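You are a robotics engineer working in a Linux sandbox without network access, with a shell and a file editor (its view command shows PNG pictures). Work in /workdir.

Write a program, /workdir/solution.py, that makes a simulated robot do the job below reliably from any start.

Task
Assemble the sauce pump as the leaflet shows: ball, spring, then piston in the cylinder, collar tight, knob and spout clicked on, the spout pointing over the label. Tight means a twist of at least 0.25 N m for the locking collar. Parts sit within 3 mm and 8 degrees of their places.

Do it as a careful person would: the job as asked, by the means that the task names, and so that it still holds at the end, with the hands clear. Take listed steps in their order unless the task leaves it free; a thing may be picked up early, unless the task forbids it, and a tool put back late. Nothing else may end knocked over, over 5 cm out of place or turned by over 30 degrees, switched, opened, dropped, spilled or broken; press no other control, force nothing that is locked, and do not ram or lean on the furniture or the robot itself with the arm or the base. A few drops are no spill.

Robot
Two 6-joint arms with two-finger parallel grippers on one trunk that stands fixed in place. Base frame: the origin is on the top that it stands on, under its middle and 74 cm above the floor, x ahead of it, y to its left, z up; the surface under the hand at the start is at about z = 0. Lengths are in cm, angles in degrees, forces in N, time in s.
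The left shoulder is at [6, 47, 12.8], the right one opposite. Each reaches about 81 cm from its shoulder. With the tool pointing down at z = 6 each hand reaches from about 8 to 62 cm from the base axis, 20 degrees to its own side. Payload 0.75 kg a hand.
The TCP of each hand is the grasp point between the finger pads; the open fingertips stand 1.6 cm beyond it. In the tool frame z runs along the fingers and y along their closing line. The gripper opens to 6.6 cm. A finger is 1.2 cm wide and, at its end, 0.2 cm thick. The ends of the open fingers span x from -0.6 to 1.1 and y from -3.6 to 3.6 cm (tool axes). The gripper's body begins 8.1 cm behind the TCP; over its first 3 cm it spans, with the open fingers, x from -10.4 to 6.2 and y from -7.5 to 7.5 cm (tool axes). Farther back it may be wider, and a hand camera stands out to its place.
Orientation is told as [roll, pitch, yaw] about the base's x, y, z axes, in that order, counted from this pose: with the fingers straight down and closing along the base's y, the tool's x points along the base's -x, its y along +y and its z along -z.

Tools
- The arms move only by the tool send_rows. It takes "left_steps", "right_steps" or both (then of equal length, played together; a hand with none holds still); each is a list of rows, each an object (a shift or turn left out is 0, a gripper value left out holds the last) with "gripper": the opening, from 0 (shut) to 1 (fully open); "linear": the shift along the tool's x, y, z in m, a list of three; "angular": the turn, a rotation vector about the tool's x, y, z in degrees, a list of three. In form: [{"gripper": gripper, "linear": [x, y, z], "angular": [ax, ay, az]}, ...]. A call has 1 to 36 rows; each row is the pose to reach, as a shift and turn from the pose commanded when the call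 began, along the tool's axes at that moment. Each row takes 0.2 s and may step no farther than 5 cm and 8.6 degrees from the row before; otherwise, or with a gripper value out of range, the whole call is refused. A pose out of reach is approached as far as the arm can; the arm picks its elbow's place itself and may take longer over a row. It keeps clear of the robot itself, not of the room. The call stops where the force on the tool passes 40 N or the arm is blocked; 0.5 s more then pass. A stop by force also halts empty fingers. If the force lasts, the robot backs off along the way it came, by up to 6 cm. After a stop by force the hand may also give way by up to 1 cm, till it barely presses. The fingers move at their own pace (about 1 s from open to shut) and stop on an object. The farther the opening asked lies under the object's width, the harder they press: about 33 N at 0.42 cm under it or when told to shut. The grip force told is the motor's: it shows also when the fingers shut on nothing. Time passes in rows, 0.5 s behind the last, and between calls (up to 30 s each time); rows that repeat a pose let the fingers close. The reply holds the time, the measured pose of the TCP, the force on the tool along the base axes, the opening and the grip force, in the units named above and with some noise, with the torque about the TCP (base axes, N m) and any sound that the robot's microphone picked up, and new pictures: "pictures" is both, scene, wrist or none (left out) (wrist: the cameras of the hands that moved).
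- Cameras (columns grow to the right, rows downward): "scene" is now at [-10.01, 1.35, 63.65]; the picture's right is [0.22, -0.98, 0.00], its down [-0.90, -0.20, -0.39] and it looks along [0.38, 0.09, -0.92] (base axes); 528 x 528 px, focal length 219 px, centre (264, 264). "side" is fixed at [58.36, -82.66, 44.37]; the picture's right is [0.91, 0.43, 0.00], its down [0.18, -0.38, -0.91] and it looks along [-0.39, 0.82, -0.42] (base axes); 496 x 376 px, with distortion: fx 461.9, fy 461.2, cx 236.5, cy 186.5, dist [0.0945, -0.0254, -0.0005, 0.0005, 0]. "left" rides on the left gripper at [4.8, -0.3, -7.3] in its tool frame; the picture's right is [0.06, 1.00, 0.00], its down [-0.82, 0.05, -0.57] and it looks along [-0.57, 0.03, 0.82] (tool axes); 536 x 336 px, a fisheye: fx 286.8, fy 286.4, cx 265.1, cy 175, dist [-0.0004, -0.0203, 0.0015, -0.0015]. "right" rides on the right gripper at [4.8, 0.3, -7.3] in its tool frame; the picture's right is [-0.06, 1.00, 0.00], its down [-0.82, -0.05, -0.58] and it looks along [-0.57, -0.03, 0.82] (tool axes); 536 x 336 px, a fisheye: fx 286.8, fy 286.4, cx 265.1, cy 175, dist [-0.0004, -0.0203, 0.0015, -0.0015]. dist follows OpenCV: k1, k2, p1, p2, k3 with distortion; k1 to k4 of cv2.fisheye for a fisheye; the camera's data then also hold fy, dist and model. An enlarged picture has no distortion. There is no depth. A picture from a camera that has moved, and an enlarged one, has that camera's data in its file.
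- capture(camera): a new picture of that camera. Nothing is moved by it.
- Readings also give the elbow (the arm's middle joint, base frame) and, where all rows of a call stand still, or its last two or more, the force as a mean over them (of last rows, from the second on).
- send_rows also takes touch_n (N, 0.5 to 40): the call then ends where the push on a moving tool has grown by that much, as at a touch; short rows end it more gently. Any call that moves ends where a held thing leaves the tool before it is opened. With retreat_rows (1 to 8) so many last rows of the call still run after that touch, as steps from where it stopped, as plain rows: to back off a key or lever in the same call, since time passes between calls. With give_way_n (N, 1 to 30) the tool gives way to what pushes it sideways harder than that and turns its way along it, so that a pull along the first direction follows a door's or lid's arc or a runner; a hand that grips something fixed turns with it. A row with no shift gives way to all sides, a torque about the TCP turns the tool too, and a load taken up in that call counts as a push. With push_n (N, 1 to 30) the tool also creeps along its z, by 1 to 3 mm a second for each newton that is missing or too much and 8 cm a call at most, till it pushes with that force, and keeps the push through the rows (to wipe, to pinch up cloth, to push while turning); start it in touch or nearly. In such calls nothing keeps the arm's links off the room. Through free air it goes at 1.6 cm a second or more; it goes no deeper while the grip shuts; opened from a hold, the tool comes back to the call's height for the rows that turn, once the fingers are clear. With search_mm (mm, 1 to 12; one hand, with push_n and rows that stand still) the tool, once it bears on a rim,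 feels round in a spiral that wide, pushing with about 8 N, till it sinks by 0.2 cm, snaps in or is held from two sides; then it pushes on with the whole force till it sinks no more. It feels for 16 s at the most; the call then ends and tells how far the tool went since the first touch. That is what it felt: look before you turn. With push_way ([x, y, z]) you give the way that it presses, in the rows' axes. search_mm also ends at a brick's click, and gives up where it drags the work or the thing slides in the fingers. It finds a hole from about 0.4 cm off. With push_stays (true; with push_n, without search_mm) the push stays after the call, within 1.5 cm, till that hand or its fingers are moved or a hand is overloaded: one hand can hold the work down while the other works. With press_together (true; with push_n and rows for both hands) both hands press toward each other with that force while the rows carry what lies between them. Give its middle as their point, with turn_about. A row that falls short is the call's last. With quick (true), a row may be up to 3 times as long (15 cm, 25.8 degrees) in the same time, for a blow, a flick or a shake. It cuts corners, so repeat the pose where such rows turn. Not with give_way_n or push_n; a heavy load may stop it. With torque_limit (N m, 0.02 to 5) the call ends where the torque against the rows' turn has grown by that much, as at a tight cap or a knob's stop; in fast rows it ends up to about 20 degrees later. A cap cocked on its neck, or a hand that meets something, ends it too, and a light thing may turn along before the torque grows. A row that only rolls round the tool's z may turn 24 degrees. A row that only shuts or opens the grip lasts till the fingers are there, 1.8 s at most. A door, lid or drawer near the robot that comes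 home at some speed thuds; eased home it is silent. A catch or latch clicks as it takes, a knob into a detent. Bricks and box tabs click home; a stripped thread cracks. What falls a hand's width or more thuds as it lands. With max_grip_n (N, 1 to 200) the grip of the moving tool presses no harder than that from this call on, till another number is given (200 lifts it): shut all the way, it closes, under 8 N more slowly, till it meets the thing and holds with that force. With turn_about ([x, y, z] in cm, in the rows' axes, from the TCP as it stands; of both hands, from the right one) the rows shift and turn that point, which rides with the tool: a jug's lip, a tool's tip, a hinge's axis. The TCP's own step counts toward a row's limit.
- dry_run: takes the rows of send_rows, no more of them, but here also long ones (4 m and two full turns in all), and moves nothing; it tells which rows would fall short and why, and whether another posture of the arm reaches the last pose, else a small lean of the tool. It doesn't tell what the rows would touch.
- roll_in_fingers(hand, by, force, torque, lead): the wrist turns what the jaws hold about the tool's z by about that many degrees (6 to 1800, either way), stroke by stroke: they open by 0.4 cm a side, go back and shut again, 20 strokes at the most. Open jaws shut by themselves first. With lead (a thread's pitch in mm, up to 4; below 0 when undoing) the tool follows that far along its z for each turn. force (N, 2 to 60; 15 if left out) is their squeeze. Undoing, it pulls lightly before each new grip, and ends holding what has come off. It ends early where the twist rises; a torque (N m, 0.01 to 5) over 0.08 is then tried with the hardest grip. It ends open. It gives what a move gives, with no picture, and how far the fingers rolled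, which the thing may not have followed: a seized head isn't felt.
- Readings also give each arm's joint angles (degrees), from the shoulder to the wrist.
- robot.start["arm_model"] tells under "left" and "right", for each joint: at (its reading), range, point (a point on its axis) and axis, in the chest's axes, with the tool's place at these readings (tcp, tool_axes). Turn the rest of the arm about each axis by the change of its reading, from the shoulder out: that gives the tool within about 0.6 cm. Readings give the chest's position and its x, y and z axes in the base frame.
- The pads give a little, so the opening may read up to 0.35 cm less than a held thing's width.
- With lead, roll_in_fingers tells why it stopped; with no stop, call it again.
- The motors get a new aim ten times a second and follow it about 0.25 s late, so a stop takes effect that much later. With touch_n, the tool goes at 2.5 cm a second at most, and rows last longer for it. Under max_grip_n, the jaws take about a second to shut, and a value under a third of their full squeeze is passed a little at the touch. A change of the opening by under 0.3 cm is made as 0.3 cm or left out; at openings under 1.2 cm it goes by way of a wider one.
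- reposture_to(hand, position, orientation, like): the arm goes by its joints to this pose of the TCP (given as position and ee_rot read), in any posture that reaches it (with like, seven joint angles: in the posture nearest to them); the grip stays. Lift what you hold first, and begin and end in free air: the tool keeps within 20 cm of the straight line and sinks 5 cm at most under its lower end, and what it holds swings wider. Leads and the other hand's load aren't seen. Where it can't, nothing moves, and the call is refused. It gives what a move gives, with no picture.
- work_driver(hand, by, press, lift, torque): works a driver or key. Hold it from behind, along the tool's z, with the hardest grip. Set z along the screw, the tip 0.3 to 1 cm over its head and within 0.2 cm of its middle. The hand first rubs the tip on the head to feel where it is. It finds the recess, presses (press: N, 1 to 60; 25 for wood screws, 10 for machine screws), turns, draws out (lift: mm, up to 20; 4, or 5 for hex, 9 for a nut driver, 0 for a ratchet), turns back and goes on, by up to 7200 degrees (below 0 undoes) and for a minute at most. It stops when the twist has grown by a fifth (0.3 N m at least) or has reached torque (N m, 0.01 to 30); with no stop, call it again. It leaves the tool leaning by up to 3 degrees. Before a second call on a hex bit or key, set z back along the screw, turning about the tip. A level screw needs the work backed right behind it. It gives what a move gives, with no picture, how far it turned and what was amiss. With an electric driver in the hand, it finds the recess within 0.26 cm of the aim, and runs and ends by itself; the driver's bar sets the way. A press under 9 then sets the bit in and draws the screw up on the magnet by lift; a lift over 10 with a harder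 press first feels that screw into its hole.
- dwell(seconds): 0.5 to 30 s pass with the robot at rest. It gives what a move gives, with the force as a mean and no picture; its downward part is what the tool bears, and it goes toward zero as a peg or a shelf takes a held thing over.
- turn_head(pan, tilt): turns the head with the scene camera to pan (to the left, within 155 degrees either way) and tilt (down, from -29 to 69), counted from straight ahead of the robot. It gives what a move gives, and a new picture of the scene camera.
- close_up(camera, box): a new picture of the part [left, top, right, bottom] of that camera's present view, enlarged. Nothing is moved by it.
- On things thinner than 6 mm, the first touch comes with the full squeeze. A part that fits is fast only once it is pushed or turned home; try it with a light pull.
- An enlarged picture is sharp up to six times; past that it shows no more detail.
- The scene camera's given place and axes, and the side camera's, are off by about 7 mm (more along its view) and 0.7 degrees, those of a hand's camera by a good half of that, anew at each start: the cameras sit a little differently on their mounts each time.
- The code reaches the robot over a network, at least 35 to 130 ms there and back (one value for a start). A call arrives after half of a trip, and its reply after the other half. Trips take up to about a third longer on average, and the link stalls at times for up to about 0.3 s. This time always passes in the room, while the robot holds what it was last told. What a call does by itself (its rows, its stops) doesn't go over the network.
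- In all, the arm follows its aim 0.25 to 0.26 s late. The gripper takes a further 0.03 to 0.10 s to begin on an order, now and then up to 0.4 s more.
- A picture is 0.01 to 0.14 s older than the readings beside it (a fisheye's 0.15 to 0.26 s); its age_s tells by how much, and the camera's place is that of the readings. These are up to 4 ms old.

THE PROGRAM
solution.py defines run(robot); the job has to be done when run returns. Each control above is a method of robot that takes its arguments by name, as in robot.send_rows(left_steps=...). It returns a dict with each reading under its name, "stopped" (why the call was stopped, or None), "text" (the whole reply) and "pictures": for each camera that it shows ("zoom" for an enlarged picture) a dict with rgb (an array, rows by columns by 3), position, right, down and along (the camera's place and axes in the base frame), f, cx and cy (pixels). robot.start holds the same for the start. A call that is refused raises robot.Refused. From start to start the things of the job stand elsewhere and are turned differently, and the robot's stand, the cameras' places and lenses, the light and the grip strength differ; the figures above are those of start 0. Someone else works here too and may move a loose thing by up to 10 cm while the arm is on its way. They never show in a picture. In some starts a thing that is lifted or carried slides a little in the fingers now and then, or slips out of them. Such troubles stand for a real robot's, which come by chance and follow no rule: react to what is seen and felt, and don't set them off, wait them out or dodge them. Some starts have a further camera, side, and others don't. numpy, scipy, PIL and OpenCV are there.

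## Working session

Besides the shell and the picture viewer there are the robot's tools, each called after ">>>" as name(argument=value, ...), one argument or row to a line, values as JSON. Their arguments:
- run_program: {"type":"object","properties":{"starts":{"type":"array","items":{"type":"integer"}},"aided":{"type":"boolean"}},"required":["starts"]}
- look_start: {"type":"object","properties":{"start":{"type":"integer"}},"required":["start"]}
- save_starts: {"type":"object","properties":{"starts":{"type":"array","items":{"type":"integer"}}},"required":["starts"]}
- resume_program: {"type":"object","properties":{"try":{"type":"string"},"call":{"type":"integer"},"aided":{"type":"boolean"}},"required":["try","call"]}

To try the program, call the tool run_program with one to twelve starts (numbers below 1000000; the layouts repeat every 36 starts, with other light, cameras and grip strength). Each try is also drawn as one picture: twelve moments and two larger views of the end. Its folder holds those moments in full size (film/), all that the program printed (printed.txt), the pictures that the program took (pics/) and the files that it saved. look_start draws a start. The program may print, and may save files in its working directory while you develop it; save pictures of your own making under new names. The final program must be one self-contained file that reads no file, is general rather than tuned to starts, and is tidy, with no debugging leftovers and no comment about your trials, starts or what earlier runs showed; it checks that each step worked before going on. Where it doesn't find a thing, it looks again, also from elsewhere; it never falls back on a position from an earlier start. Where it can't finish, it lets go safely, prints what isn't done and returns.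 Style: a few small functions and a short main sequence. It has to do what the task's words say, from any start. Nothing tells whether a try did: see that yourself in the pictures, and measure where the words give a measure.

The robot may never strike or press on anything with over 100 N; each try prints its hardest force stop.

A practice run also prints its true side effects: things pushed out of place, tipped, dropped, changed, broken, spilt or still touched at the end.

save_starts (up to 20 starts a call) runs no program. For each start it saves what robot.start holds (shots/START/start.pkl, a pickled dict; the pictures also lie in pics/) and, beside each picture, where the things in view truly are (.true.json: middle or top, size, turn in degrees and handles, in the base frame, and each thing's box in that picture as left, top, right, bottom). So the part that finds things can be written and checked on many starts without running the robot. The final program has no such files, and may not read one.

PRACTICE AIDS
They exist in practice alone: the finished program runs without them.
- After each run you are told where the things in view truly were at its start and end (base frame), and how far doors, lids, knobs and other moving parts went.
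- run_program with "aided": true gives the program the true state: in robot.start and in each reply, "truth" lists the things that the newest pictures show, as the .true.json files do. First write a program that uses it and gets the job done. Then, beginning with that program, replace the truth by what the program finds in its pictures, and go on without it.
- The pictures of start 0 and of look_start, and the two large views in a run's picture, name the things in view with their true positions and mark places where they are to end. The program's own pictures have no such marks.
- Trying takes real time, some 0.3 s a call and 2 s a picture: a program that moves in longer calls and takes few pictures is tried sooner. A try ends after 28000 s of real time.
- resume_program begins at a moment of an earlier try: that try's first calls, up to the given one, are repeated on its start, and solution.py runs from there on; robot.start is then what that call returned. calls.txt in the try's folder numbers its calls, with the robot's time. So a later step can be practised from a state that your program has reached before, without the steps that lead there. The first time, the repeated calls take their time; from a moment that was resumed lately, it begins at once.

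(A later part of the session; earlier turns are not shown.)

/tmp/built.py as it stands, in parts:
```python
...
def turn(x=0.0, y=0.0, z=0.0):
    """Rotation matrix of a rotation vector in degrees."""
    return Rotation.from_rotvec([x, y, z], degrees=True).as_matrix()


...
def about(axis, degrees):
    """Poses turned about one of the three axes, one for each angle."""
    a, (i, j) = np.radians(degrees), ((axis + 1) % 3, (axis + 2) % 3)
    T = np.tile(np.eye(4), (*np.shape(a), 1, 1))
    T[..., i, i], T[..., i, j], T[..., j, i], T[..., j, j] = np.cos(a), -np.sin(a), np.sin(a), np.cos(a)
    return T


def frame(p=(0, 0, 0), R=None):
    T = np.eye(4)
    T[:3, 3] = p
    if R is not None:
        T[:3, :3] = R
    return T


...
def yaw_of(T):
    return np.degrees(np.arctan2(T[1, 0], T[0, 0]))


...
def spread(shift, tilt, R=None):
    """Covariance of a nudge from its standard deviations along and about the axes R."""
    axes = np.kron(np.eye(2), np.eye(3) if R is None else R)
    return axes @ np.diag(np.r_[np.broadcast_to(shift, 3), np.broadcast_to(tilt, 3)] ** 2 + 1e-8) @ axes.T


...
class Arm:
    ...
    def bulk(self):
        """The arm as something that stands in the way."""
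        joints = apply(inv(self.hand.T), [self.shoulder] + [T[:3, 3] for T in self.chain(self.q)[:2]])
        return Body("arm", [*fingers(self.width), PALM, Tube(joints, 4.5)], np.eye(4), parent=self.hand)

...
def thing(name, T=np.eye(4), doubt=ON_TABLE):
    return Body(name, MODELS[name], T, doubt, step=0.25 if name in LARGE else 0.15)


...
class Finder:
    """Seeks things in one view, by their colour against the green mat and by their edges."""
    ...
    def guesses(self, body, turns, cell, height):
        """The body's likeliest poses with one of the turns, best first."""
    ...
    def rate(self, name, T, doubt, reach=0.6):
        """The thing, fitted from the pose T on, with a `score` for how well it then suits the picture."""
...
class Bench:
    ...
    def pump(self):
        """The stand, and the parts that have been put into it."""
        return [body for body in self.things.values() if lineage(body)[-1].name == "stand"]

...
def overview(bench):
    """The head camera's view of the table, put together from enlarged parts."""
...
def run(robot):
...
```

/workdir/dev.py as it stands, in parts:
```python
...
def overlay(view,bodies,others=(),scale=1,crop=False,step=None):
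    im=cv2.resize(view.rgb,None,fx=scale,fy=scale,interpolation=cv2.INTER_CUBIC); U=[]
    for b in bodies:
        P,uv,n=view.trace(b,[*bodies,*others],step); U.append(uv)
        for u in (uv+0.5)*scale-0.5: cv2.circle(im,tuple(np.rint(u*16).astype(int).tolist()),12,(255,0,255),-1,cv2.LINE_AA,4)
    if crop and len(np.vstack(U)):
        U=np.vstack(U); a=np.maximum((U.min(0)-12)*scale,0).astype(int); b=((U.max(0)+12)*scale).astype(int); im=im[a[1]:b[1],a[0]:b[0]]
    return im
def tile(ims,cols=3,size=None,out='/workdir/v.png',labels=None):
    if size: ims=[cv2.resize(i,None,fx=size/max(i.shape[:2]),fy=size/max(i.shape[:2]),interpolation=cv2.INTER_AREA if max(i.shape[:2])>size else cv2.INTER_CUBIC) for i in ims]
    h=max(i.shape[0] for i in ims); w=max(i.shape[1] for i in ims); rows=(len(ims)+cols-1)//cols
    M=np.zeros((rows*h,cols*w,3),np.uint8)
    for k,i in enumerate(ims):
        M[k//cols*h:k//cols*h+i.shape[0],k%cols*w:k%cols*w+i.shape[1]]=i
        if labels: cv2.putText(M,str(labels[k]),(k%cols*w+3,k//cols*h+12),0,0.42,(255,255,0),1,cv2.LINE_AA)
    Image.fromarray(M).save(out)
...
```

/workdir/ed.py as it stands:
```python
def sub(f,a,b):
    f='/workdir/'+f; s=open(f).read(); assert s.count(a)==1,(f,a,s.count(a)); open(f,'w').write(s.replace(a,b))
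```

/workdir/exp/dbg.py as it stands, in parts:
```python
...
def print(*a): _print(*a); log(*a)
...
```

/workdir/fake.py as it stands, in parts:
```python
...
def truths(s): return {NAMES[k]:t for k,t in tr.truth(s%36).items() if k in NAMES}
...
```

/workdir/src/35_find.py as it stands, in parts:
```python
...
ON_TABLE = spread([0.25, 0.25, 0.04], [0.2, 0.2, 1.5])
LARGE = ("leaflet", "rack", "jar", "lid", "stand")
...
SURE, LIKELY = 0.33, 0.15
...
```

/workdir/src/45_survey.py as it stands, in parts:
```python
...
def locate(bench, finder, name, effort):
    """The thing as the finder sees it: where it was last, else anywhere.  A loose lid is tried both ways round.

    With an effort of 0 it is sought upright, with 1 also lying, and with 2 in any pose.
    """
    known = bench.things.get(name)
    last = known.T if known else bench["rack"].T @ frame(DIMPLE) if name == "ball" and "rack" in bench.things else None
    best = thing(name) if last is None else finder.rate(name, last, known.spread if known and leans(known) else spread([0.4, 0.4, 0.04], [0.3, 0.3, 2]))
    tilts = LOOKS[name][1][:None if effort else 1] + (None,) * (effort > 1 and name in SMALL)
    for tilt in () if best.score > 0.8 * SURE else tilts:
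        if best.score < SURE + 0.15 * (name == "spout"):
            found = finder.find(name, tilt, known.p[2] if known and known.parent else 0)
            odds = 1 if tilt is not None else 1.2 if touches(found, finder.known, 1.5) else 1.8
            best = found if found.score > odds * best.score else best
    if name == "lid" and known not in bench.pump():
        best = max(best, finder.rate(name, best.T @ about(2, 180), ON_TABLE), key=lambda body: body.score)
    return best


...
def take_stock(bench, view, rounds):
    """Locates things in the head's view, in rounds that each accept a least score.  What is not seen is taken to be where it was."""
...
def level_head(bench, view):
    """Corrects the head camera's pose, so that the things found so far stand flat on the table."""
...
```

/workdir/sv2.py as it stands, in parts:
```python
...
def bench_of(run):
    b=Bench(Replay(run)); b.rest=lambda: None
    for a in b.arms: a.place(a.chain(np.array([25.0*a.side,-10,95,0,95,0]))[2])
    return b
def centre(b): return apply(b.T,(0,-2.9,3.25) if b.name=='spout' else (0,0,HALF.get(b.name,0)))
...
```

View /workdir/runs/056_start137/film.png

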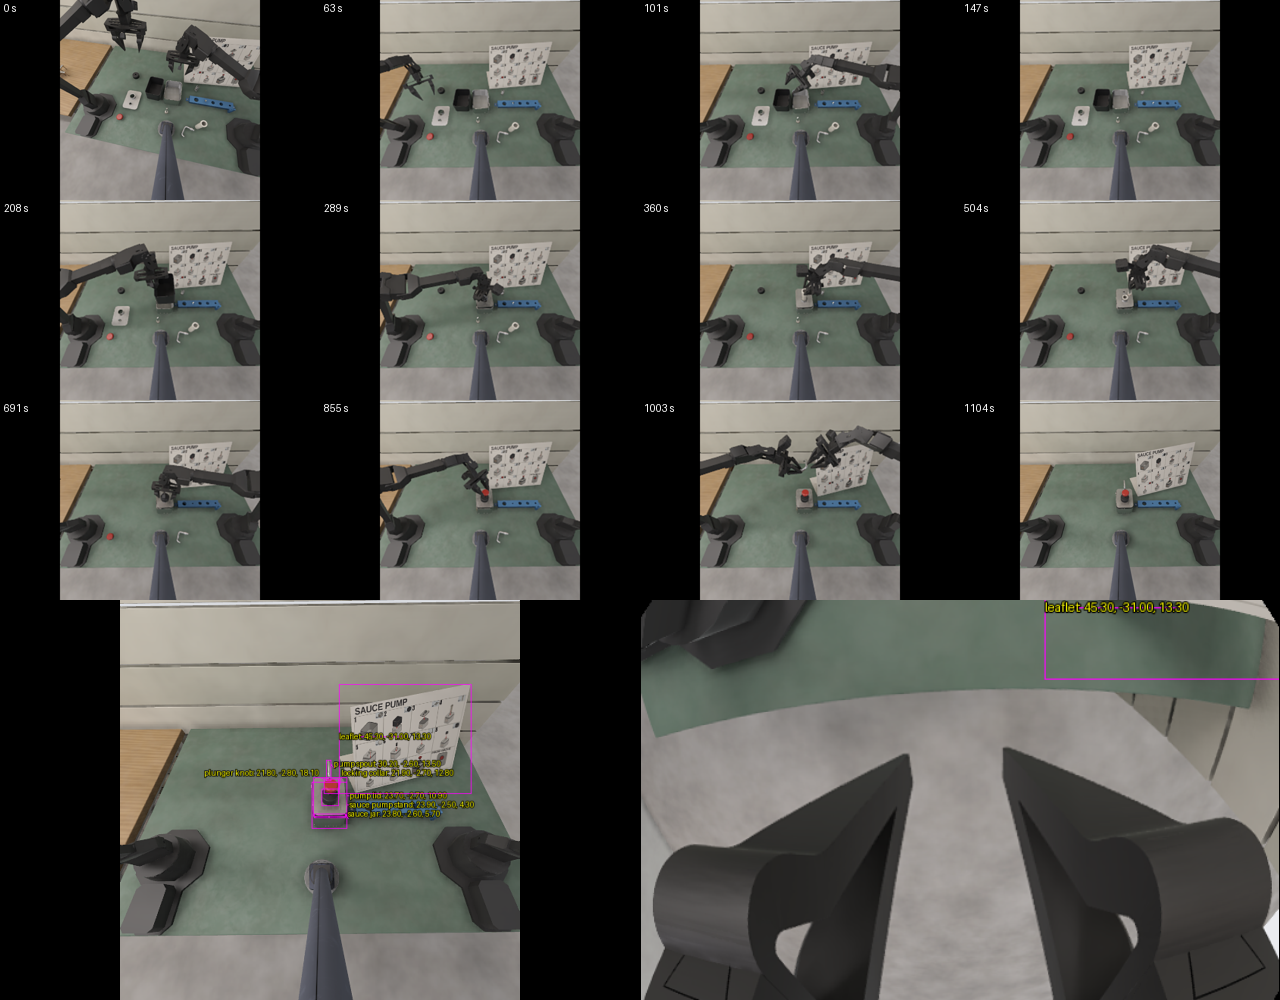

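```bash
cd /workdir && for d in runs/05[456]*; do echo -n "$(basename $d | cut -c10-) $(grep -m1 -o 'leaflet:[0-9.]*\[[^]]*\]' $d/log.txt | cut -c9-) | "; done; echo; grep -n -i "leaflet\|RULING" src/*.py; cat sv3.py
```

```text
103 0.64[ 1.3 -0.4 -0.1] | 104 0.66[ 0.6  0.3 -0.1] | 105 0.35[ 2.  -1.6 -0.1] | 106 0.64[ 1.1  1.2 -0.1] | 107 0.45[-0.4 -1.1 -0.2] | 108 0.67[ 1.7  0.7 -0.2] | 109 0.64[ 0.4  0.1 -0.1] | 110 0.62[ 0.4  0.8 -0.1] | 111 0.63[-0.7 -0.  -0.1] | 112 0.49[-0.7  0.  -0.2] | 113 0.56[ 1.4 -0.3 -0.1] | 116 0.41[-0.   1.1 -0.1] | 107 0.62[-0.4 -1.1 -0.2] | 114 0.70[ 0.   0.5 -0. ] | 115 0.54[-1.2 -0.3 -0.1] | 117 0.61[ 0.1  0.7 -0.1] | 118 0.63[-0.8  1.4 -0.2] | 119 0.58[ 1.3 -0.9 -0.1] | 120 0.49[ 1.6 -0.9 -0.1] | 121 0.52[ 0.5 -0.3 -0.1] | 122 0.66[ 0.4  0.4 -0.1] | 123 0.62[-0.3 -0.6 -0.1] | 124 0.66[ 0.2  0.6 -0.1] | 125 0.56[-1.3 -0.7 -0.1] | 126 0.67[ 0.2  0.1 -0.1] | 127 0.51[-1.8 -0.4 -0.1] | 128 0.60[-0.6 -0.2 -0.1] | 129 0.57[ 0.9  0.5 -0.1] | 130 0.63[-0.3 -0.5 -0.2] | 131 0.60[-0.3  0.7 -0.1] | 135 0.56[-0.  -0.6 -0.1] | 137 0.40[  2.1 -10.1  -0.1] | 142 0.70[ 0.4  1.3 -0.2] | 143 0.61[ 1.5  0.3 -0.2] | 154 0.62[-0.3 -0.8 -0.1] | 159 0.60[ 1.5  0.2 -0.1] | 
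src/15_models.py:36:RULING = [(x, s) for x in (-21, -10.05, 0, 10.05, 21) for s in (0, 29.7)] + [(x, s) for s in (0, 9.5, 18.25, 29.7) for x in (-21, 21)]
src/15_models.py:56:    "leaflet": [Block([(x, 0.473 * s - 9.65, 0.881 * s + 0.2) for x, s in RULING] + [(-21, 9.65, 0), (21, 9.65, 0)], np.arange(18).reshape(9, 2))],
src/35_find.py:6:LARGE = ("leaflet", "rack", "jar", "lid", "stand")
src/35_find.py:13:    "leaflet": ("white", (0,)), "rack": ("blue", (0,)), "jar": ("dark", (0,)), "lid": ("pale", (0,)), "stand": ("pale", (0,)),
src/35_find.py:65:        mask = cv2.dilate(mask, np.ones(2 * [21 if body.name == "leaflet" else 7], np.uint8)) > 0
src/35_find.py:126:        yaws = range(-123, -56, 3) if name == "leaflet" else (0,) if name in ROUND and tilt in (0, 180) else range(0, 360, 6)
src/45_survey.py:88:    large = [(["leaflet"], LIKELY), (LARGE, SURE), (LARGE, LIKELY)]
from sv2 import *
def safe(r):
    try: one(r)
    except (IndexError,StopIteration): pass
if __name__=='__main__':
    from multiprocessing import Pool
    Pool(2).map(safe,sys.argv[1:],1)
```

```bash
cd /workdir && cat src/35_find.py; cat sv2.py
```

```text
# ---------------------------------------------------------------- finding things anywhere on the table

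TABLE = np.array([[-5.0, -62.0], [68.0, 62.0]])
ON_TABLE = spread([0.25, 0.25, 0.04], [0.2, 0.2, 1.5])
LARGE = ("leaflet", "rack", "jar", "lid", "stand")
ROUND = ("knob", "collar", "cylinder", "spring", "piston", "ball")
SMALL = (*ROUND, "spout")
SURE, LIKELY = 0.33, 0.15

# thing: its colour, and the tilts at which it may rest
LOOKS = {
    "leaflet": ("white", (0,)), "rack": ("blue", (0,)), "jar": ("dark", (0,)), "lid": ("pale", (0,)), "stand": ("pale", (0,)),
    "knob": ("red", (0, 180, 53)), "collar": ("dark", (0, 180, 90)), "cylinder": ("pale", (0, 88)), "piston": ("pale", (0, 95)),
    "spring": ("pale", (0, 90)), "ball": ("pale", (0,)), "spout": ("pale", (-97, 97)),
}


def thing(name, T=np.eye(4), doubt=ON_TABLE):
    return Body(name, MODELS[name], T, doubt, step=0.25 if name in LARGE else 0.15)


def resting(hull, R):
    """The pose in which a thing, turned by R, rests on the table with its middle over the origin."""
    P = hull @ R.T
    return frame(-(P.min(0) + P.max(0) * [1, 1, 0]) / [2, 2, 1], R)


def table_grid(step):
    return np.array([(x, y, 0) for x in np.arange(*TABLE[:, 0], step) for y in np.arange(*TABLE[:, 1], step)])


def sample(image, uv):
    cells = np.rint(uv).astype(int)
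    return image[np.clip(cells[..., 1], 0, image.shape[0] - 1), np.clip(cells[..., 0], 0, image.shape[1] - 1)]


class Finder:
    """Seeks things in one view, by their colour against the green mat and by their edges."""

    def __init__(self, view, known):
        self.view, self.known, self.maps = view, [], {}
        log = np.log(cv2.GaussianBlur(view.rgb.astype(np.float32), (0, 0), 1.2) + 8)
        uv = view.project(table_grid(2))
        mat = sample(log, uv[view.within(uv)])
        log -= np.median(mat[np.argsort(mat @ [0.5, -1, 0.5])[:len(mat) // 2 + 1]], 0)
        light, warm = log.mean(2), log[..., 0] - log[..., 2]
        red, blue = np.clip((warm - 0.45) / 0.2, 0, 1), np.clip((-warm - 0.3) / 0.2, 0, 1)
        grey = np.clip((log @ np.float32([0.5, -1, 0.5]) - 0.04) / 0.05, 0, 1) * (1 - red) * (1 - blue)
        pale, dark = grey * np.clip(light / 0.2 + 2, 0, 1), grey * np.clip(-light / 0.15, 0, 1)
        green = cv2.erode((grey + red + blue < 0.1).astype(np.uint8), np.ones((11, 11), np.uint8))
        outlines = [c for c in cv2.findContours(green, cv2.RETR_EXTERNAL, cv2.CHAIN_APPROX_SIMPLE)[0] if cv2.contourArea(c) > 0.01 * green.size]
        on_mat = cv2.fillConvexPoly(0 * green, cv2.convexHull(np.vstack(outlines)), 1) if outlines else green
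        self.paints = {"white": pale, "red": red * on_mat, "blue": blue * on_mat, "dark": dark * on_mat, "pale": pale * on_mat}
        for body in known:
            self.explain(body)

    def fade(self, body, paints, share):
        """Leaves only that share of the paints where the body is."""
        mask = np.zeros(self.view.size[::-1], np.uint8)
        for solid in body.solids:
            for P in np.array_split(solid.skin(), 12 if isinstance(solid, Tube) else 1):
                uv = self.view.project(apply(body.T, P))
                cv2.fillConvexPoly(mask, cv2.convexHull(np.clip(uv, -5000, 5000).astype(np.int32)), 1)
        mask = cv2.dilate(mask, np.ones(2 * [21 if body.name == "leaflet" else 7], np.uint8)) > 0
        for paint in paints:
            self.paints[paint][mask] *= share

    def explain(self, body):
        """Takes a known body's colour out of the search."""
        self.known.append(body)
        self.fade(body, ("dark",) if body.name in ("jar", "arm", "hand") else ("blue",) if body.name == "rack" else ("pale", "dark", "red"), 0.3)
        if body.name == "rack":
            self.explain(Body("screws", MODELS["screws"], body.T))

    def pixels(self, p):
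        """Pixels per cm of a shift along x and y at the point p."""
        return (self.view.project(p + np.eye(3)[:2]) - self.view.project(p)).T

    def guesses(self, body, turns, cell, height):
        """The body's likeliest poses with one of the turns, best first."""
        view, paint = self.view, self.paints[LOOKS[body.name][0]]
        hull, inner = body.hull(), np.vstack([solid.inside() for solid in body.solids])
        sites = table_grid(14 * cell)
        sites = sites[view.within(view.project(sites), -20)]
        if not len(sites):
            return []
        shrink = max(1, round(cell * np.linalg.norm(self.pixels(sites.mean(0)), axis=0).max()))
        if shrink not in self.maps:
            self.maps[shrink] = edge_maps(view, shrink)
        paint = cv2.resize(paint, self.maps[shrink][0].shape[::-1], interpolation=cv2.INTER_AREA)
        near = cv2.dilate(paint, np.ones((17, 17), np.uint8))
        poses = np.array([raised(resting(hull, R), height) for R in turns])
        colour = np.array([sample(near, view.project(sites[:, None] + apply(T, inner)) / shrink).mean(1) for T in poses])
        found = []
        for k in np.argsort(-colour.ravel())[:min(np.sum(colour > 0.6 * colour.max()), 400 + 2 * len(turns))]:
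            body.T = frame(sites[k % len(sites)]) @ poses[k // len(sites)]
            _, uv, normal = view.trace(body, step=max(2 * cell, 0.3))
            if len(uv) > 6:
                scores = shift_scores(self.maps[shrink], shrink, uv, normal, 10)
                scores *= shift_scores([paint] * 8, shrink, view.project(apply(body.T, inner)), inner[:, :2], 10)
                shift = np.linalg.solve(self.pixels(body.middle), shrink * (np.array(np.unravel_index(scores.argmax(), scores.shape))[::-1] - 10))
                found.append((scores.max(), frame([*shift, 0]) @ body.T))
        best = []
        for _, T in sorted(found, key=lambda pair: -pair[0]):
            if len(best) < 8 + len(turns) // 100 and all(np.abs(apply(T, hull) - apply(other, hull)).max() > 3 * cell for other in best):
                best.append(T)
        return best

    def rate(self, name, T, doubt, reach=0.6):
        """The thing, fitted from the pose T on, with a `score` for how well it then suits the picture."""
        body = thing(name, T, doubt)
        others = [other for other in self.known if other.gap(body.middle[None])[0] < 25]
        if all(other.gap(apply(T, body.hull())).min() > -1.5 for other in others):
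            fit([self.view], [body], others, reach)
            inner = apply(body.T, np.vstack([solid.inside() for solid in body.solids]))
            uv = self.view.project(inner[in_sight(inner, self.view.eye, others)])
            colour = sample(self.paints[LOOKS[name][0]], uv[self.view.within(uv)])
            body.score = body.match * colour.sum() / max(len(colour), 0.7 * len(inner))
        return body

    def find(self, name, tilt, height=0):
        """The thing, as it best suits the picture when it rests at that tilt; a tilt of None stands for any pose."""
        body = thing(name)
        cell = np.clip(np.linalg.norm(np.ptp(body.corners(), axis=0)) / 40, 0.17, 0.9)
        yaws = range(-123, -56, 3) if name == "leaflet" else (0,) if name in ROUND and tilt in (0, 180) else range(0, 360, 6)
        if tilt is None:
            turns, cell, doubt = Rotation.random(600 if name in ROUND else 3000, random_state=0).as_matrix(), 1.5 * cell, spread(0.5, 10)
        else:
            turns, doubt = [turn(z=yaw) @ turn(y=tilt) for yaw in yaws], spread([3 * cell, 3 * cell, 0.04], [0.3, 0.3, 3])
        rated = [self.rate(name, T, doubt, max(2 * cell, 0.6)) for T in self.guesses(body, turns, cell, height)]
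        return max([body, *rated], key=lambda candidate: candidate.score)


def carve(finders, body):
    """The pose, somewhere near the body's own, in which its colour covers it best in all the finders' views."""
    cell, low, rng = 0.25, body.middle * [1, 1, 0] - [11, 11, 0.5], np.random.default_rng(0)
    cells = low + cell * np.moveaxis(np.indices((88, 88, 48)), 0, -1)
    outside = np.zeros(cells.shape[:3])
    for finder in finders:
        view, mask = finder.view, (finder.paints[LOOKS[body.name][0]] > 0.6).astype(np.uint8)
        apart = cv2.distanceTransform(1 - cv2.morphologyEx(mask, cv2.MORPH_OPEN, np.ones((3, 3), np.uint8)), cv2.DIST_L2, 3)
        uv = view.project(cells)
        outside += np.where(view.within(uv), np.minimum(sample(apart, uv) * np.linalg.norm(cells - view.eye, axis=-1) / view.picture["f"], 1), 0.5)
    middle, outside = apply(inv(body.T), body.middle), np.pad(outside, 1, constant_values=len(finders))
    P, R = body.hull()[::3] - middle, Rotation.random(20000, random_state=0)
    p = rng.choice(cells.reshape(-1, 3)[np.argsort(outside[1:-1, 1:-1, 1:-1].ravel())[:600]], len(R)) - R.apply(rng.choice(P, len(R)))
    for scale in np.geomspace(1, 0.05, 25):
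        i = np.clip(np.rint((P @ R.inv().as_matrix() + p[:, None] - low) / cell).astype(int) + 1, 0, np.array(outside.shape) - 1)
        best = np.argsort(outside[i[..., 0], i[..., 1], i[..., 2]].mean(1))[:300].repeat(12)
        jolt = rng.normal(0, scale, (len(best), 6)) * (np.arange(len(best)) % 12 > 0)[:, None]
        R, p = Rotation.from_rotvec(0.2 * jolt[:, :3]) * R[best], p[best] + 0.5 * jolt[:, 3:]
    return frame(p[0], R[0].as_matrix()) @ frame(-middle)
# replay the first survey of runs:  sv2.py run...
from fake import *
class Replay:
    Refused=RuntimeError
    def __init__(s,run):
        s.start=pickle.load(open(f'/workdir/shots/{int(run.split("start")[1])%36}/start.pkl','rb')); fs=sorted(glob.glob(f'runs/{run}/pics/*.png'))
        k=next(i for i,f in enumerate(fs) if 'scene' in f and not os.path.basename(f).startswith('000')); s.scene=loadpic(fs[k]); s.tiles=[loadpic(f) for f in fs[k+1:k+9]]; s.k=0
    def turn_head(s,**k): return dict(pictures=dict(scene=s.scene))
    def close_up(s,**k): s.k+=1; return dict(pictures=dict(zoom=s.tiles[(s.k-1)%8]))
def bench_of(run):
    b=Bench(Replay(run)); b.rest=lambda: None
    for a in b.arms: a.place(a.chain(np.array([25.0*a.side,-10,95,0,95,0]))[2])
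    return b
def centre(b): return apply(b.T,(0,-2.9,3.25) if b.name=='spout' else (0,0,HALF.get(b.name,0)))
def report(b,run):
    T=truths(int(run.split('start')[1])); E={n:(centre(x)-T[n]['centre'])[:2] for n,x in b.things.items() if n in T}; med=np.median(list(E.values()),0); o=''
    for n in LOOKS:
        if n not in b.things: o+=f'{n}:NONE '; continue
        e=np.linalg.norm(E[n]-med) if n in E else 0
        o+=f'{n[:3]}{b[n].score:.2f}'+'*'*bool(leans(b[n]))+(f'(E{e:.1f})' if e>1.5 else '')+' '
    x=b['lid']; y=Finder(overview(b),[o for o in b.around(x)]); s=[y.rate('lid',x.T@about(2,a),ON_TABLE).score for a in (0,180)]
    return o+f'flip{(s[0]-s[1])/s[0]:.2f}'+' WRONGWAY'*int(abs(wrap(yaw_of(x.T)-T['lid']['yaw']))>90)
def one(run):
    b=bench_of(run); t0=time.process_time(); survey(b); print(run,f'{time.process_time()-t0:.0f}s',report(b,run),flush=True)
    v=overview(b); return overlay(v,list(b.things.values()),scale=1)
if __name__=='__main__':
    from multiprocessing import Pool
    ims=Pool(2).map(one,sys.argv[1:],1)
    if len(ims)<3: tile(ims,1,1400)
```

```bash
cd /workdir && cat > lf.py <<'E'
from sv2 import *
def lf(run,verbose=False):
    b=bench_of(run); v=overview(b); f=Finder(v,b.fixtures+[a.bulk() for a in b.arms]); t=truths(int(run.split('start')[1]))['leaflet']
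    body=thing('leaflet'); turns=[turn(z=y) for y in range(-123,-56,3)]; G=f.guesses(body,turns,0.9,0); doubt=spread([2.7,2.7,0.04],[.3,.3,3])
    R=[f.rate('leaflet',T,doubt,1.8) for T in G]
    print(run,t['centre'],t['yaw'],' | '.join(f'{(centre(x)-t["centre"])[:2].round()}y{yaw_of(x.T):.0f} m{x.match:.2f} s{x.score:.2f}' for x in R),flush=True)
    T=frame(np.array(t['centre'])*[1,1,0],turn(z=t['yaw'])); x=f.rate('leaflet',T,doubt,1.8); print('   from truth',(centre(x)-t['centre'])[:2].round(1),x.match,x.score)
    return overlay(v,[max(R,key=lambda x:x.score)],scale=1)
if __name__=='__main__':
    ims=[lf(r) for r in sys.argv[1:]]; tile(ims,1,1400)
E
OMP_NUM_THREADS=1 python lf.py 056_start137 054_start105
```

```text
056_start137 [49.1, -27.5, 13.3] -85.0 [ 2. -4.]y-84 m0.27 s0.27 | [ 2. -0.]y-86 m0.29 s0.29 | [1. 0.]y-87 m0.20 s0.19 | [1. 0.]y-83 m0.33 s0.33 | [-1.  2.]y-96 m0.10 s0.09 | [ 0. -3.]y-78 m0.12 s0.11 | [ 1. 11.]y-88 m0.13 s0.10 | [  3. -11.]y-84 m0.39 s0.37
   from truth [ 1.7 -0.6] 0.41585751311982094 0.41585752
054_start105 [58.3, -26.5, 13.3] -84.0 [ 3. -2.]y-86 m0.35 s0.35 | [ 1. -2.]y-81 m0.25 s0.25 | [ 1. -1.]y-83 m0.28 s0.28 | [2. 1.]y-73 m0.17 s0.17 | [ 2. -1.]y-98 m0.17 s0.17 | [ 3. -5.]y-89 m0.20 s0.20 | [-3.  2.]y-69 m0.16 s0.15 | [ 1. -1.]y-105 m0.15 s0.14
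   from truth [ 0.5 -1.1] 0.297541584122891 0.2975416
```

View /workdir/v.png

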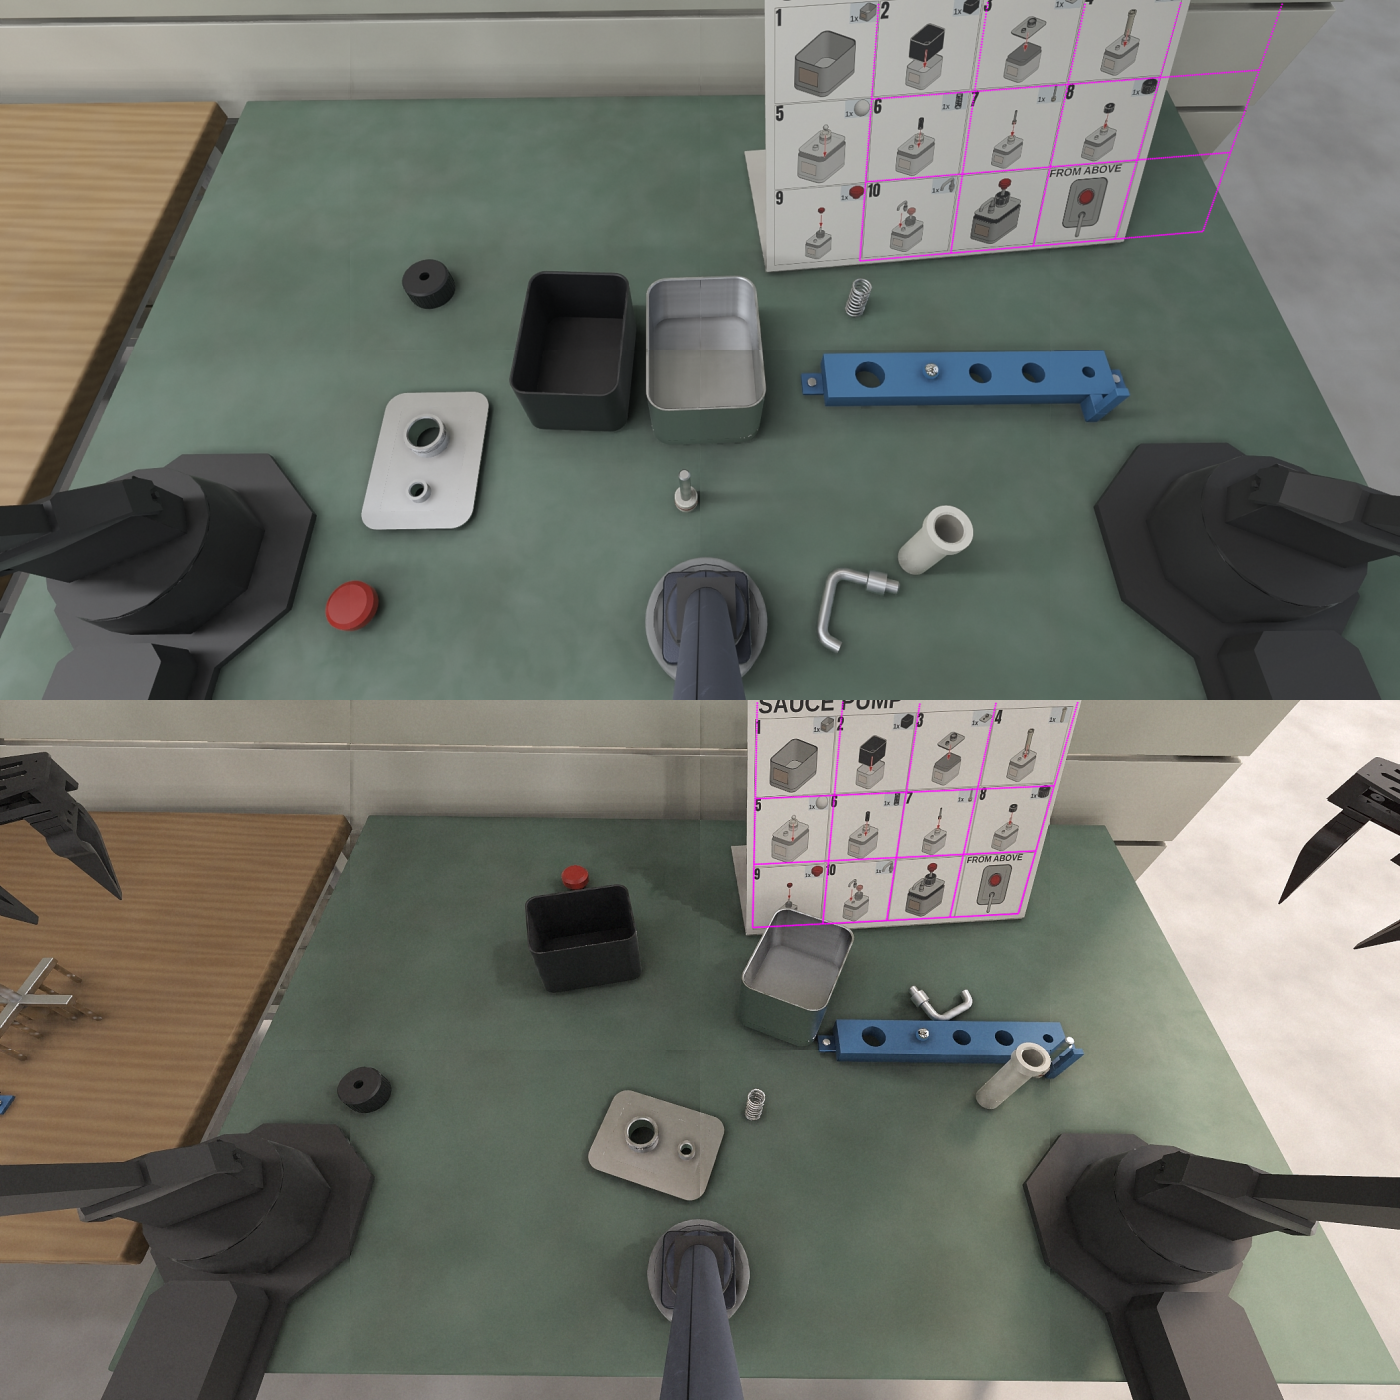

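```bash
cd /workdir && cat src/10_shapes.py | sed -n '1,400p' | grep -n "class Block" -A42; sed -n 25,66p src/15_models.py
```

```text
137:class Block:
138-    """The convex hull of some corners, with the edges `lines` (pairs of corners) to fit."""
139-
140-    def __init__(self, corners, lines=()):
141-        self.corners, self.lines = np.array(corners, float), lines
142-        self.planes = np.unique(ConvexHull(self.corners).equations.round(5), axis=0)
143-        self.box = np.array([self.corners.min(0), self.corners.max(0)])
144-
145-    def edges(self, eye, step):
146-        for i, j in self.lines:
147-            along = self.corners[j] - self.corners[i]
148-            share = (np.arange(n := max(3, int(np.linalg.norm(along) / step))) + 0.5)[:, None] / n
149-            yield self.corners[i] + share * along, np.tile(unit(along), (n, 1))
150-
151-    def skin(self):
152-        return self.corners
153-
154-    def inside(self):
155-        return np.vstack([self.corners + share * (self.corners.mean(0) - self.corners) for share in (0.15, 0.5)])
156-
157-    def holds(self, P):
158-        return self.gap(P) < -0.02
159-
160-    def gap(self, P):
161-        return (P @ self.planes[:, :3].T + self.planes[:, 3]).max(1)
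162-
163-
164-def hides(solid, P, eye, step=0.08):
165-    """Which of the points P the solid hides from `eye` (all in the solid's frame)."""
166-    way = unit(eye - P) + 1e-9
167-    a, b = (solid.box[0] - P) / way, (solid.box[1] - P) / way
168-    near = np.maximum(np.minimum(a, b).max(1), 0.05)
169-    far = np.minimum(np.maximum(a, b).min(1), np.linalg.norm(eye - P, axis=1))
170-    step = max(step, np.ptp(solid.box, axis=0).min() / 100)
171-    counts = np.maximum(np.ceil((far - near) / step), 0).astype(int)
172-    ray = np.repeat(np.arange(len(P)), counts)
173-    depth = near[ray] + step * (np.arange(len(ray)) - np.repeat(np.cumsum(counts) - counts, counts))
174-    hidden = np.zeros(len(P), bool)
175-    hidden[ray[solid.holds(P[ray] + depth[:, None] * way[ray])]] = True
176-    return hidden
177-
    """The fingers and their carriages, in the tool's frame."""
    return [solid for side in (1, -1) for solid in (Block((FINGER + [0, opening / 2, 0]) * [1, side, 1]),
                                                    box((-3, 2.2), side * (opening / 2 + np.array([0.4, 3.8])), (-8, -3.4)))]


def finger_edges(opening):
    """The edges of the fingers that the hand's camera sees against the background."""
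    return [Block((FINGER[:5] + [0, opening / 2, 0]) * [1, side, 1], [(1, 3), (0, 2), (2, 4)]) for side in (1, -1)]


PALM = Block([(x, y, z) for x, wide in ((-10.6, 3.6), (-3.2, 7.7), (3.2, 7.7), (6.4, 2)) for y in (-wide, wide) for z in (-8, -16)])
RULING = [(x, s) for x in (-21, -10.05, 0, 10.05, 21) for s in (0, 29.7)] + [(x, s) for s in (0, 9.5, 18.25, 29.7) for x in (-21, 21)]
CORE = (3.35, 5.15)
NECK, PORT, DIMPLE = (0, 1.8), (0, -3.6), (0.5, 0, 2)
MODELS = {
    "stand": [Lathe([(0, 0), (2.05, 0), (2.05, 8.5), (1.9, 8.5), (1.75, 8.33), (1.75, 1.5), (0, 1.5)], core=CORE, rims=[2, 4])],
    "jar": [Lathe([(0, 0), (1.4, 0), (1.65, 0.43), (1.65, 8.6), (1.5, 8.6), (1.35, 8.45), (1.35, 0.3), (0, 0.3)], core=CORE, rims=[2, 3, 5])],
    "lid": [Lathe([(0, 0), (1.1, 0), (1.3, 0.6), (1.85, 0.6), (1.85, 0.88), (0, 0.88)], core=CORE, rims=[4]),
            Lathe([(1.56, 0.88), (1.87, 0.88), (1.87, 3.0), (1.8, 3.1), (1.66, 3.1), (1.56, 3.0)], at=NECK, rims=[1, 5], plain=False),
            Lathe([(0.59, 0.88), (0.99, 0.88), (0.99, 1.9), (0.69, 1.9), (0.59, 1.8)], at=PORT, rims=[1, 4], plain=False)],
    "cylinder": [Lathe([(0, 0), (1.25, 0), (1.42, 0.15), (1.42, 9.62), (1.8, 9.62), (1.8, 10.8), (1.26, 10.8), (1.11, 10.64), (1.11, 1), (0, 1)],
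                       rims=[2, 4, 5, 6, 7])],
    "piston": [Lathe([(0, 0), (0.9, 0), (1.05, 0.2), (1.05, 0.78), (1.05, 1.06), (1.05, 1.75), (0, 1.8)], rims=[2, 3, 4, 5]),
               Lathe([(0, 1.7), (0.49, 1.8), (0.49, 7.64), (0.38, 7.8), (0, 7.8)], rims=[2, 3], plain=False)],
    "spring": [Lathe([(0.82, 0.15), (0.99, 0.15), (0.99, 4.65), (0.82, 4.65)], rims=[1, 2, 3])],
    "collar": [Lathe([(2.0, 0), (2.5, 0), (2.5, 2.58), (2.31, 2.8), (0.56, 2.8), (0.56, 2.4), (2.0, 2.4)], rims=[1, 2, 3, 4])],
    "knob": [Lathe([(0, 0), (1.0, 0), (1.0, 1.3), (2.0, 1.3), (2.0, 2.3), (1.6, 2.7), (0, 2.7)], rims=[1, 3, 4, 5])],
    "ball": [Ball(0.8)],
    "spout": [Lathe([(0, 0), (0.43, 0), (0.55, 0.14), (0.55, 1.2), (0.94, 1.2), (0.94, 2.76), (0.8, 2.9), (0.56, 2.9), (0, 2.9)], rims=[2, 4, 5, 7]),
              Tube(bent([(0, 0, 2.9), (0, 0, 5.9), (0, -5.98, 5.9), (0, -6.16, 4.27)], 1.4), 0.54)],
    "label": [box((-3, 3), (-7.25, -7.2), (2.85, 6.85), [(0, 1), (1, 5), (5, 4), (4, 0)])],
    "leaflet": [Block([(x, 0.473 * s - 9.65, 0.881 * s + 0.2) for x, s in RULING] + [(-21, 9.65, 0), (21, 9.65, 0)], np.arange(18).reshape(9, 2))],
    "screws": [box((x - 0.6, x + 0.6), (-0.6, 0.6), (0.6, 1)) for x in (-11.2, 20.1)],
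    "rack": [box((16, 17.2), (-4.6, -3.8), (0, 6.6)), box((16, 17.2), (-3.8, -2.5), (0, 2.2)), box((-12.4, 21.3), (-1.1, 1.1), (0, 0.6)),
             box((-9.95, 18.85), (-2.5, 2.5), (0, 2.2), [(1, 3), (3, 7), (7, 5), (5, 1), (0, 2), (2, 6), (6, 4), (4, 0)])]
    + [Lathe([(r, 2.2), (r + 0.02, 2.2), (r + 0.02, 2.18)], at=(x, 0), rims=[0], plain=False) for x, r in ((-5.5, 1.46), (5.6, 1.09), (11.05, 1.11), (16.6, 0.6))],
}
```

```bash
cd /workdir && python - <<'E'
from ed import sub
sub('src/45_survey.py','''    if name == "lid" and known not in bench.pump():
        best = max(best, finder.rate(name, best.T @ about(2, 180), ON_TABLE), key=lambda body: body.score)
    return best
''','''    mistakes = MISTAKES.get(name, []) if known not in bench.pump() else []
    return max([best] + [finder.rate(name, best.T @ T, ON_TABLE) for T in mistakes], key=lambda body: body.score)
''')
sub('src/45_survey.py','''where it was last, else anywhere.  A loose lid is tried both ways round.''','''where it was last, else anywhere.''')
sub('src/35_find.py','''

def thing(name''','''# thing: the moves after which it looks much the same
MISTAKES = {"lid": [about(2, 180)], "leaflet": [frame((x, 0, 0)) for x in (-10.5, -10.05, 10.05, 10.5)]}


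def thing(name''')
E
cat > lf2.py <<'E'
from sv2 import *
def lf(run):
    try: b=bench_of(run)
    except (IndexError,StopIteration): return
    v=overview(b); large=[(["leaflet"], LIKELY), (LARGE, SURE), (LARGE, LIKELY)]; t=truths(int(run.split('start')[1]))['leaflet']
    take_stock(b,v,large); s0=b['leaflet'].score; level_head(b,v); take_stock(b,v,large[:1]); x=b['leaflet']; f=Finder(v,b.fixtures)
    alt=[f.rate('leaflet',x.T@frame((d,0,0)),ON_TABLE).score for d in (-10.5,-10.05,10.05,10.5)]
    print(run,(centre(x)-t['centre'])[:2].round(1),f'{s0:.2f} {x.score:.2f}',np.round(alt,2),flush=True)
if __name__=='__main__':
    from multiprocessing import Pool
    Pool(2).map(lf,sys.argv[1:],1)
E
OMP_NUM_THREADS=1 timeout 570 python lf2.py $(cd runs; ls -d 05[3456]*)
```

```text
053_start100 [0.3 2.6] 0.64 0.62 [0.31 0.35 0.43 0.43]
053_start101 [0.7 0.6] 0.65 0.65 [0.37 0.39 0.45 0.45]
053_start102 [-1.7  0.4] 0.47 0.52 [0.36 0.35 0.35 0.35]
053_start73 [-0.1  0.2] 0.42 0.45 [0.25 0.24 0.35 0.35]
053_start80 [-0.6 -0.3] 0.45 0.62 [0.34 0.35 0.44 0.44]
053_start86 [ 0.6 -0.8] 0.41 0.48 [0.27 0.3  0.35 0.31]
053_start94 [1.1 0.4] 0.66 0.67 [0.4  0.4  0.43 0.43]
053_start95 [ 0.4 -0.3] 0.61 0.61 [0.34 0.39 0.4  0.36]
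053_start96 [-0.  -0.9] 0.68 0.69 [0.32 0.4  0.44 0.45]
053_start97 [0.3 1.3] 0.55 0.68 [0.41 0.41 0.41 0.41]
053_start98 [ 0.6 -1.4] 0.57 0.47 [0.27 0.27 0.36 0.35]
053_start99 [ 1.5 -0.5] 0.43 0.62 [0.37 0.39 0.4  0.4 ]
054_start103 [ 1.3 -0.3] 0.64 0.65 [0.36 0.36 0.42 0.42]
054_start104 [0.5 0.3] 0.66 0.67 [0.4  0.4  0.41 0.41]
054_start106 [1.2 1.2] 0.64 0.65 [0.41 0.41 0.42 0.43]
054_start105 [ 2.1 -1.6] 0.35 0.44 [0.32 0.29 0.33 0.37]
054_start107 [-0.4 -1.1] 0.45 0.61 [0.35 0.35 0.41 0.39]
054_start108 [1.7 0.7] 0.67 0.57 [0.33 0.33 0.34 0.33]
054_start109 [0.4 0.1] 0.64 0.65 [0.39 0.39 0.42 0.4 ]
054_start110 [0.4 0.8] 0.62 0.63 [0.39 0.39 0.39 0.38]
054_start111 [-0.6 -0. ] 0.63 0.63 [0.36 0.38 0.43 0.42]
054_start112 [-0.7 -0.1] 0.49 0.57 [0.36 0.36 0.37 0.37]
054_start113 [ 1.4 -0.3] 0.56 0.57 [0.33 0.34 0.34 0.34]
054_start116 [-0.1  1.2] 0.41 0.62 [0.33 0.36 0.46 0.45]
055_start107 [-0.4 -1.1] 0.45 0.62 [0.35 0.35 0.41 0.39]
055_start114 [0.  0.5] 0.63 0.70 [0.33 0.41 0.44 0.44]
055_start115 [-1.2 -0.3] 0.44 0.54 [0.35 0.35 0.37 0.37]
055_start117 [0.1 0.7] 0.56 0.61 [0.35 0.35 0.4  0.39]
055_start118 [-0.8  1.4] 0.59 0.63 [0.38 0.38 0.38 0.38]
055_start119 [ 1.3 -0.9] 0.54 0.58 [0.36 0.36 0.37 0.37]
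055_start120 [ 1.6 -0.9] 0.37 0.49 [0.27 0.28 0.32 0.31]
055_start121 [ 0.5 -0.3] 0.44 0.52 [0.43 0.43 0.42 0.42]
055_start122 [0.4 0.4] 0.66 0.66 [0.38 0.43 0.48 0.41]
055_start123 [-0.3 -0.6] 0.58 0.62 [0.35 0.39 0.43 0.43]
055_start124 [0.2 0.6] 0.64 0.66 [0.34 0.39 0.43 0.43]
055_start125 [-1.3 -0.7] 0.34 0.56 [0.32 0.32 0.35 0.33]
056_start126 [0.2 0.1] 0.61 0.67 [0.39 0.4  0.46 0.46]
056_start127 [-1.8 -0.4] 0.51 0.52 [0.35 0.44 0.38 0.38]
056_start129 [0.9 0.5] 0.40 0.57 [0.34 0.34 0.35 0.35]
056_start128 [-0.6 -0.2] 0.52 0.60 [0.35 0.36 0.42 0.42]
056_start130 [-0.2 -0.5] 0.67 0.63 [0.38 0.38 0.43 0.4 ]
056_start131 [-0.3  0.6] 0.60 0.60 [0.34 0.39 0.39 0.39]
056_start135 [-0.  -0.6] 0.56 0.56 [0.34 0.34 0.4  0.41]
056_start137 [0.7 0.1] 0.45 0.57 [0.34 0.34 0.4  0.4 ]
056_start142 [0.4 1.3] 0.64 0.70 [0.33 0.38 0.43 0.43]
056_start143 [1.5 0.3] 0.61 0.61 [0.34 0.34 0.39 0.39]
056_start154 [-0.3 -0.8] 0.61 0.62 [0.37 0.38 0.37 0.37]
056_start159 [1.5 0.2] 0.55 0.60 [0.35 0.35 0.37 0.37]
```

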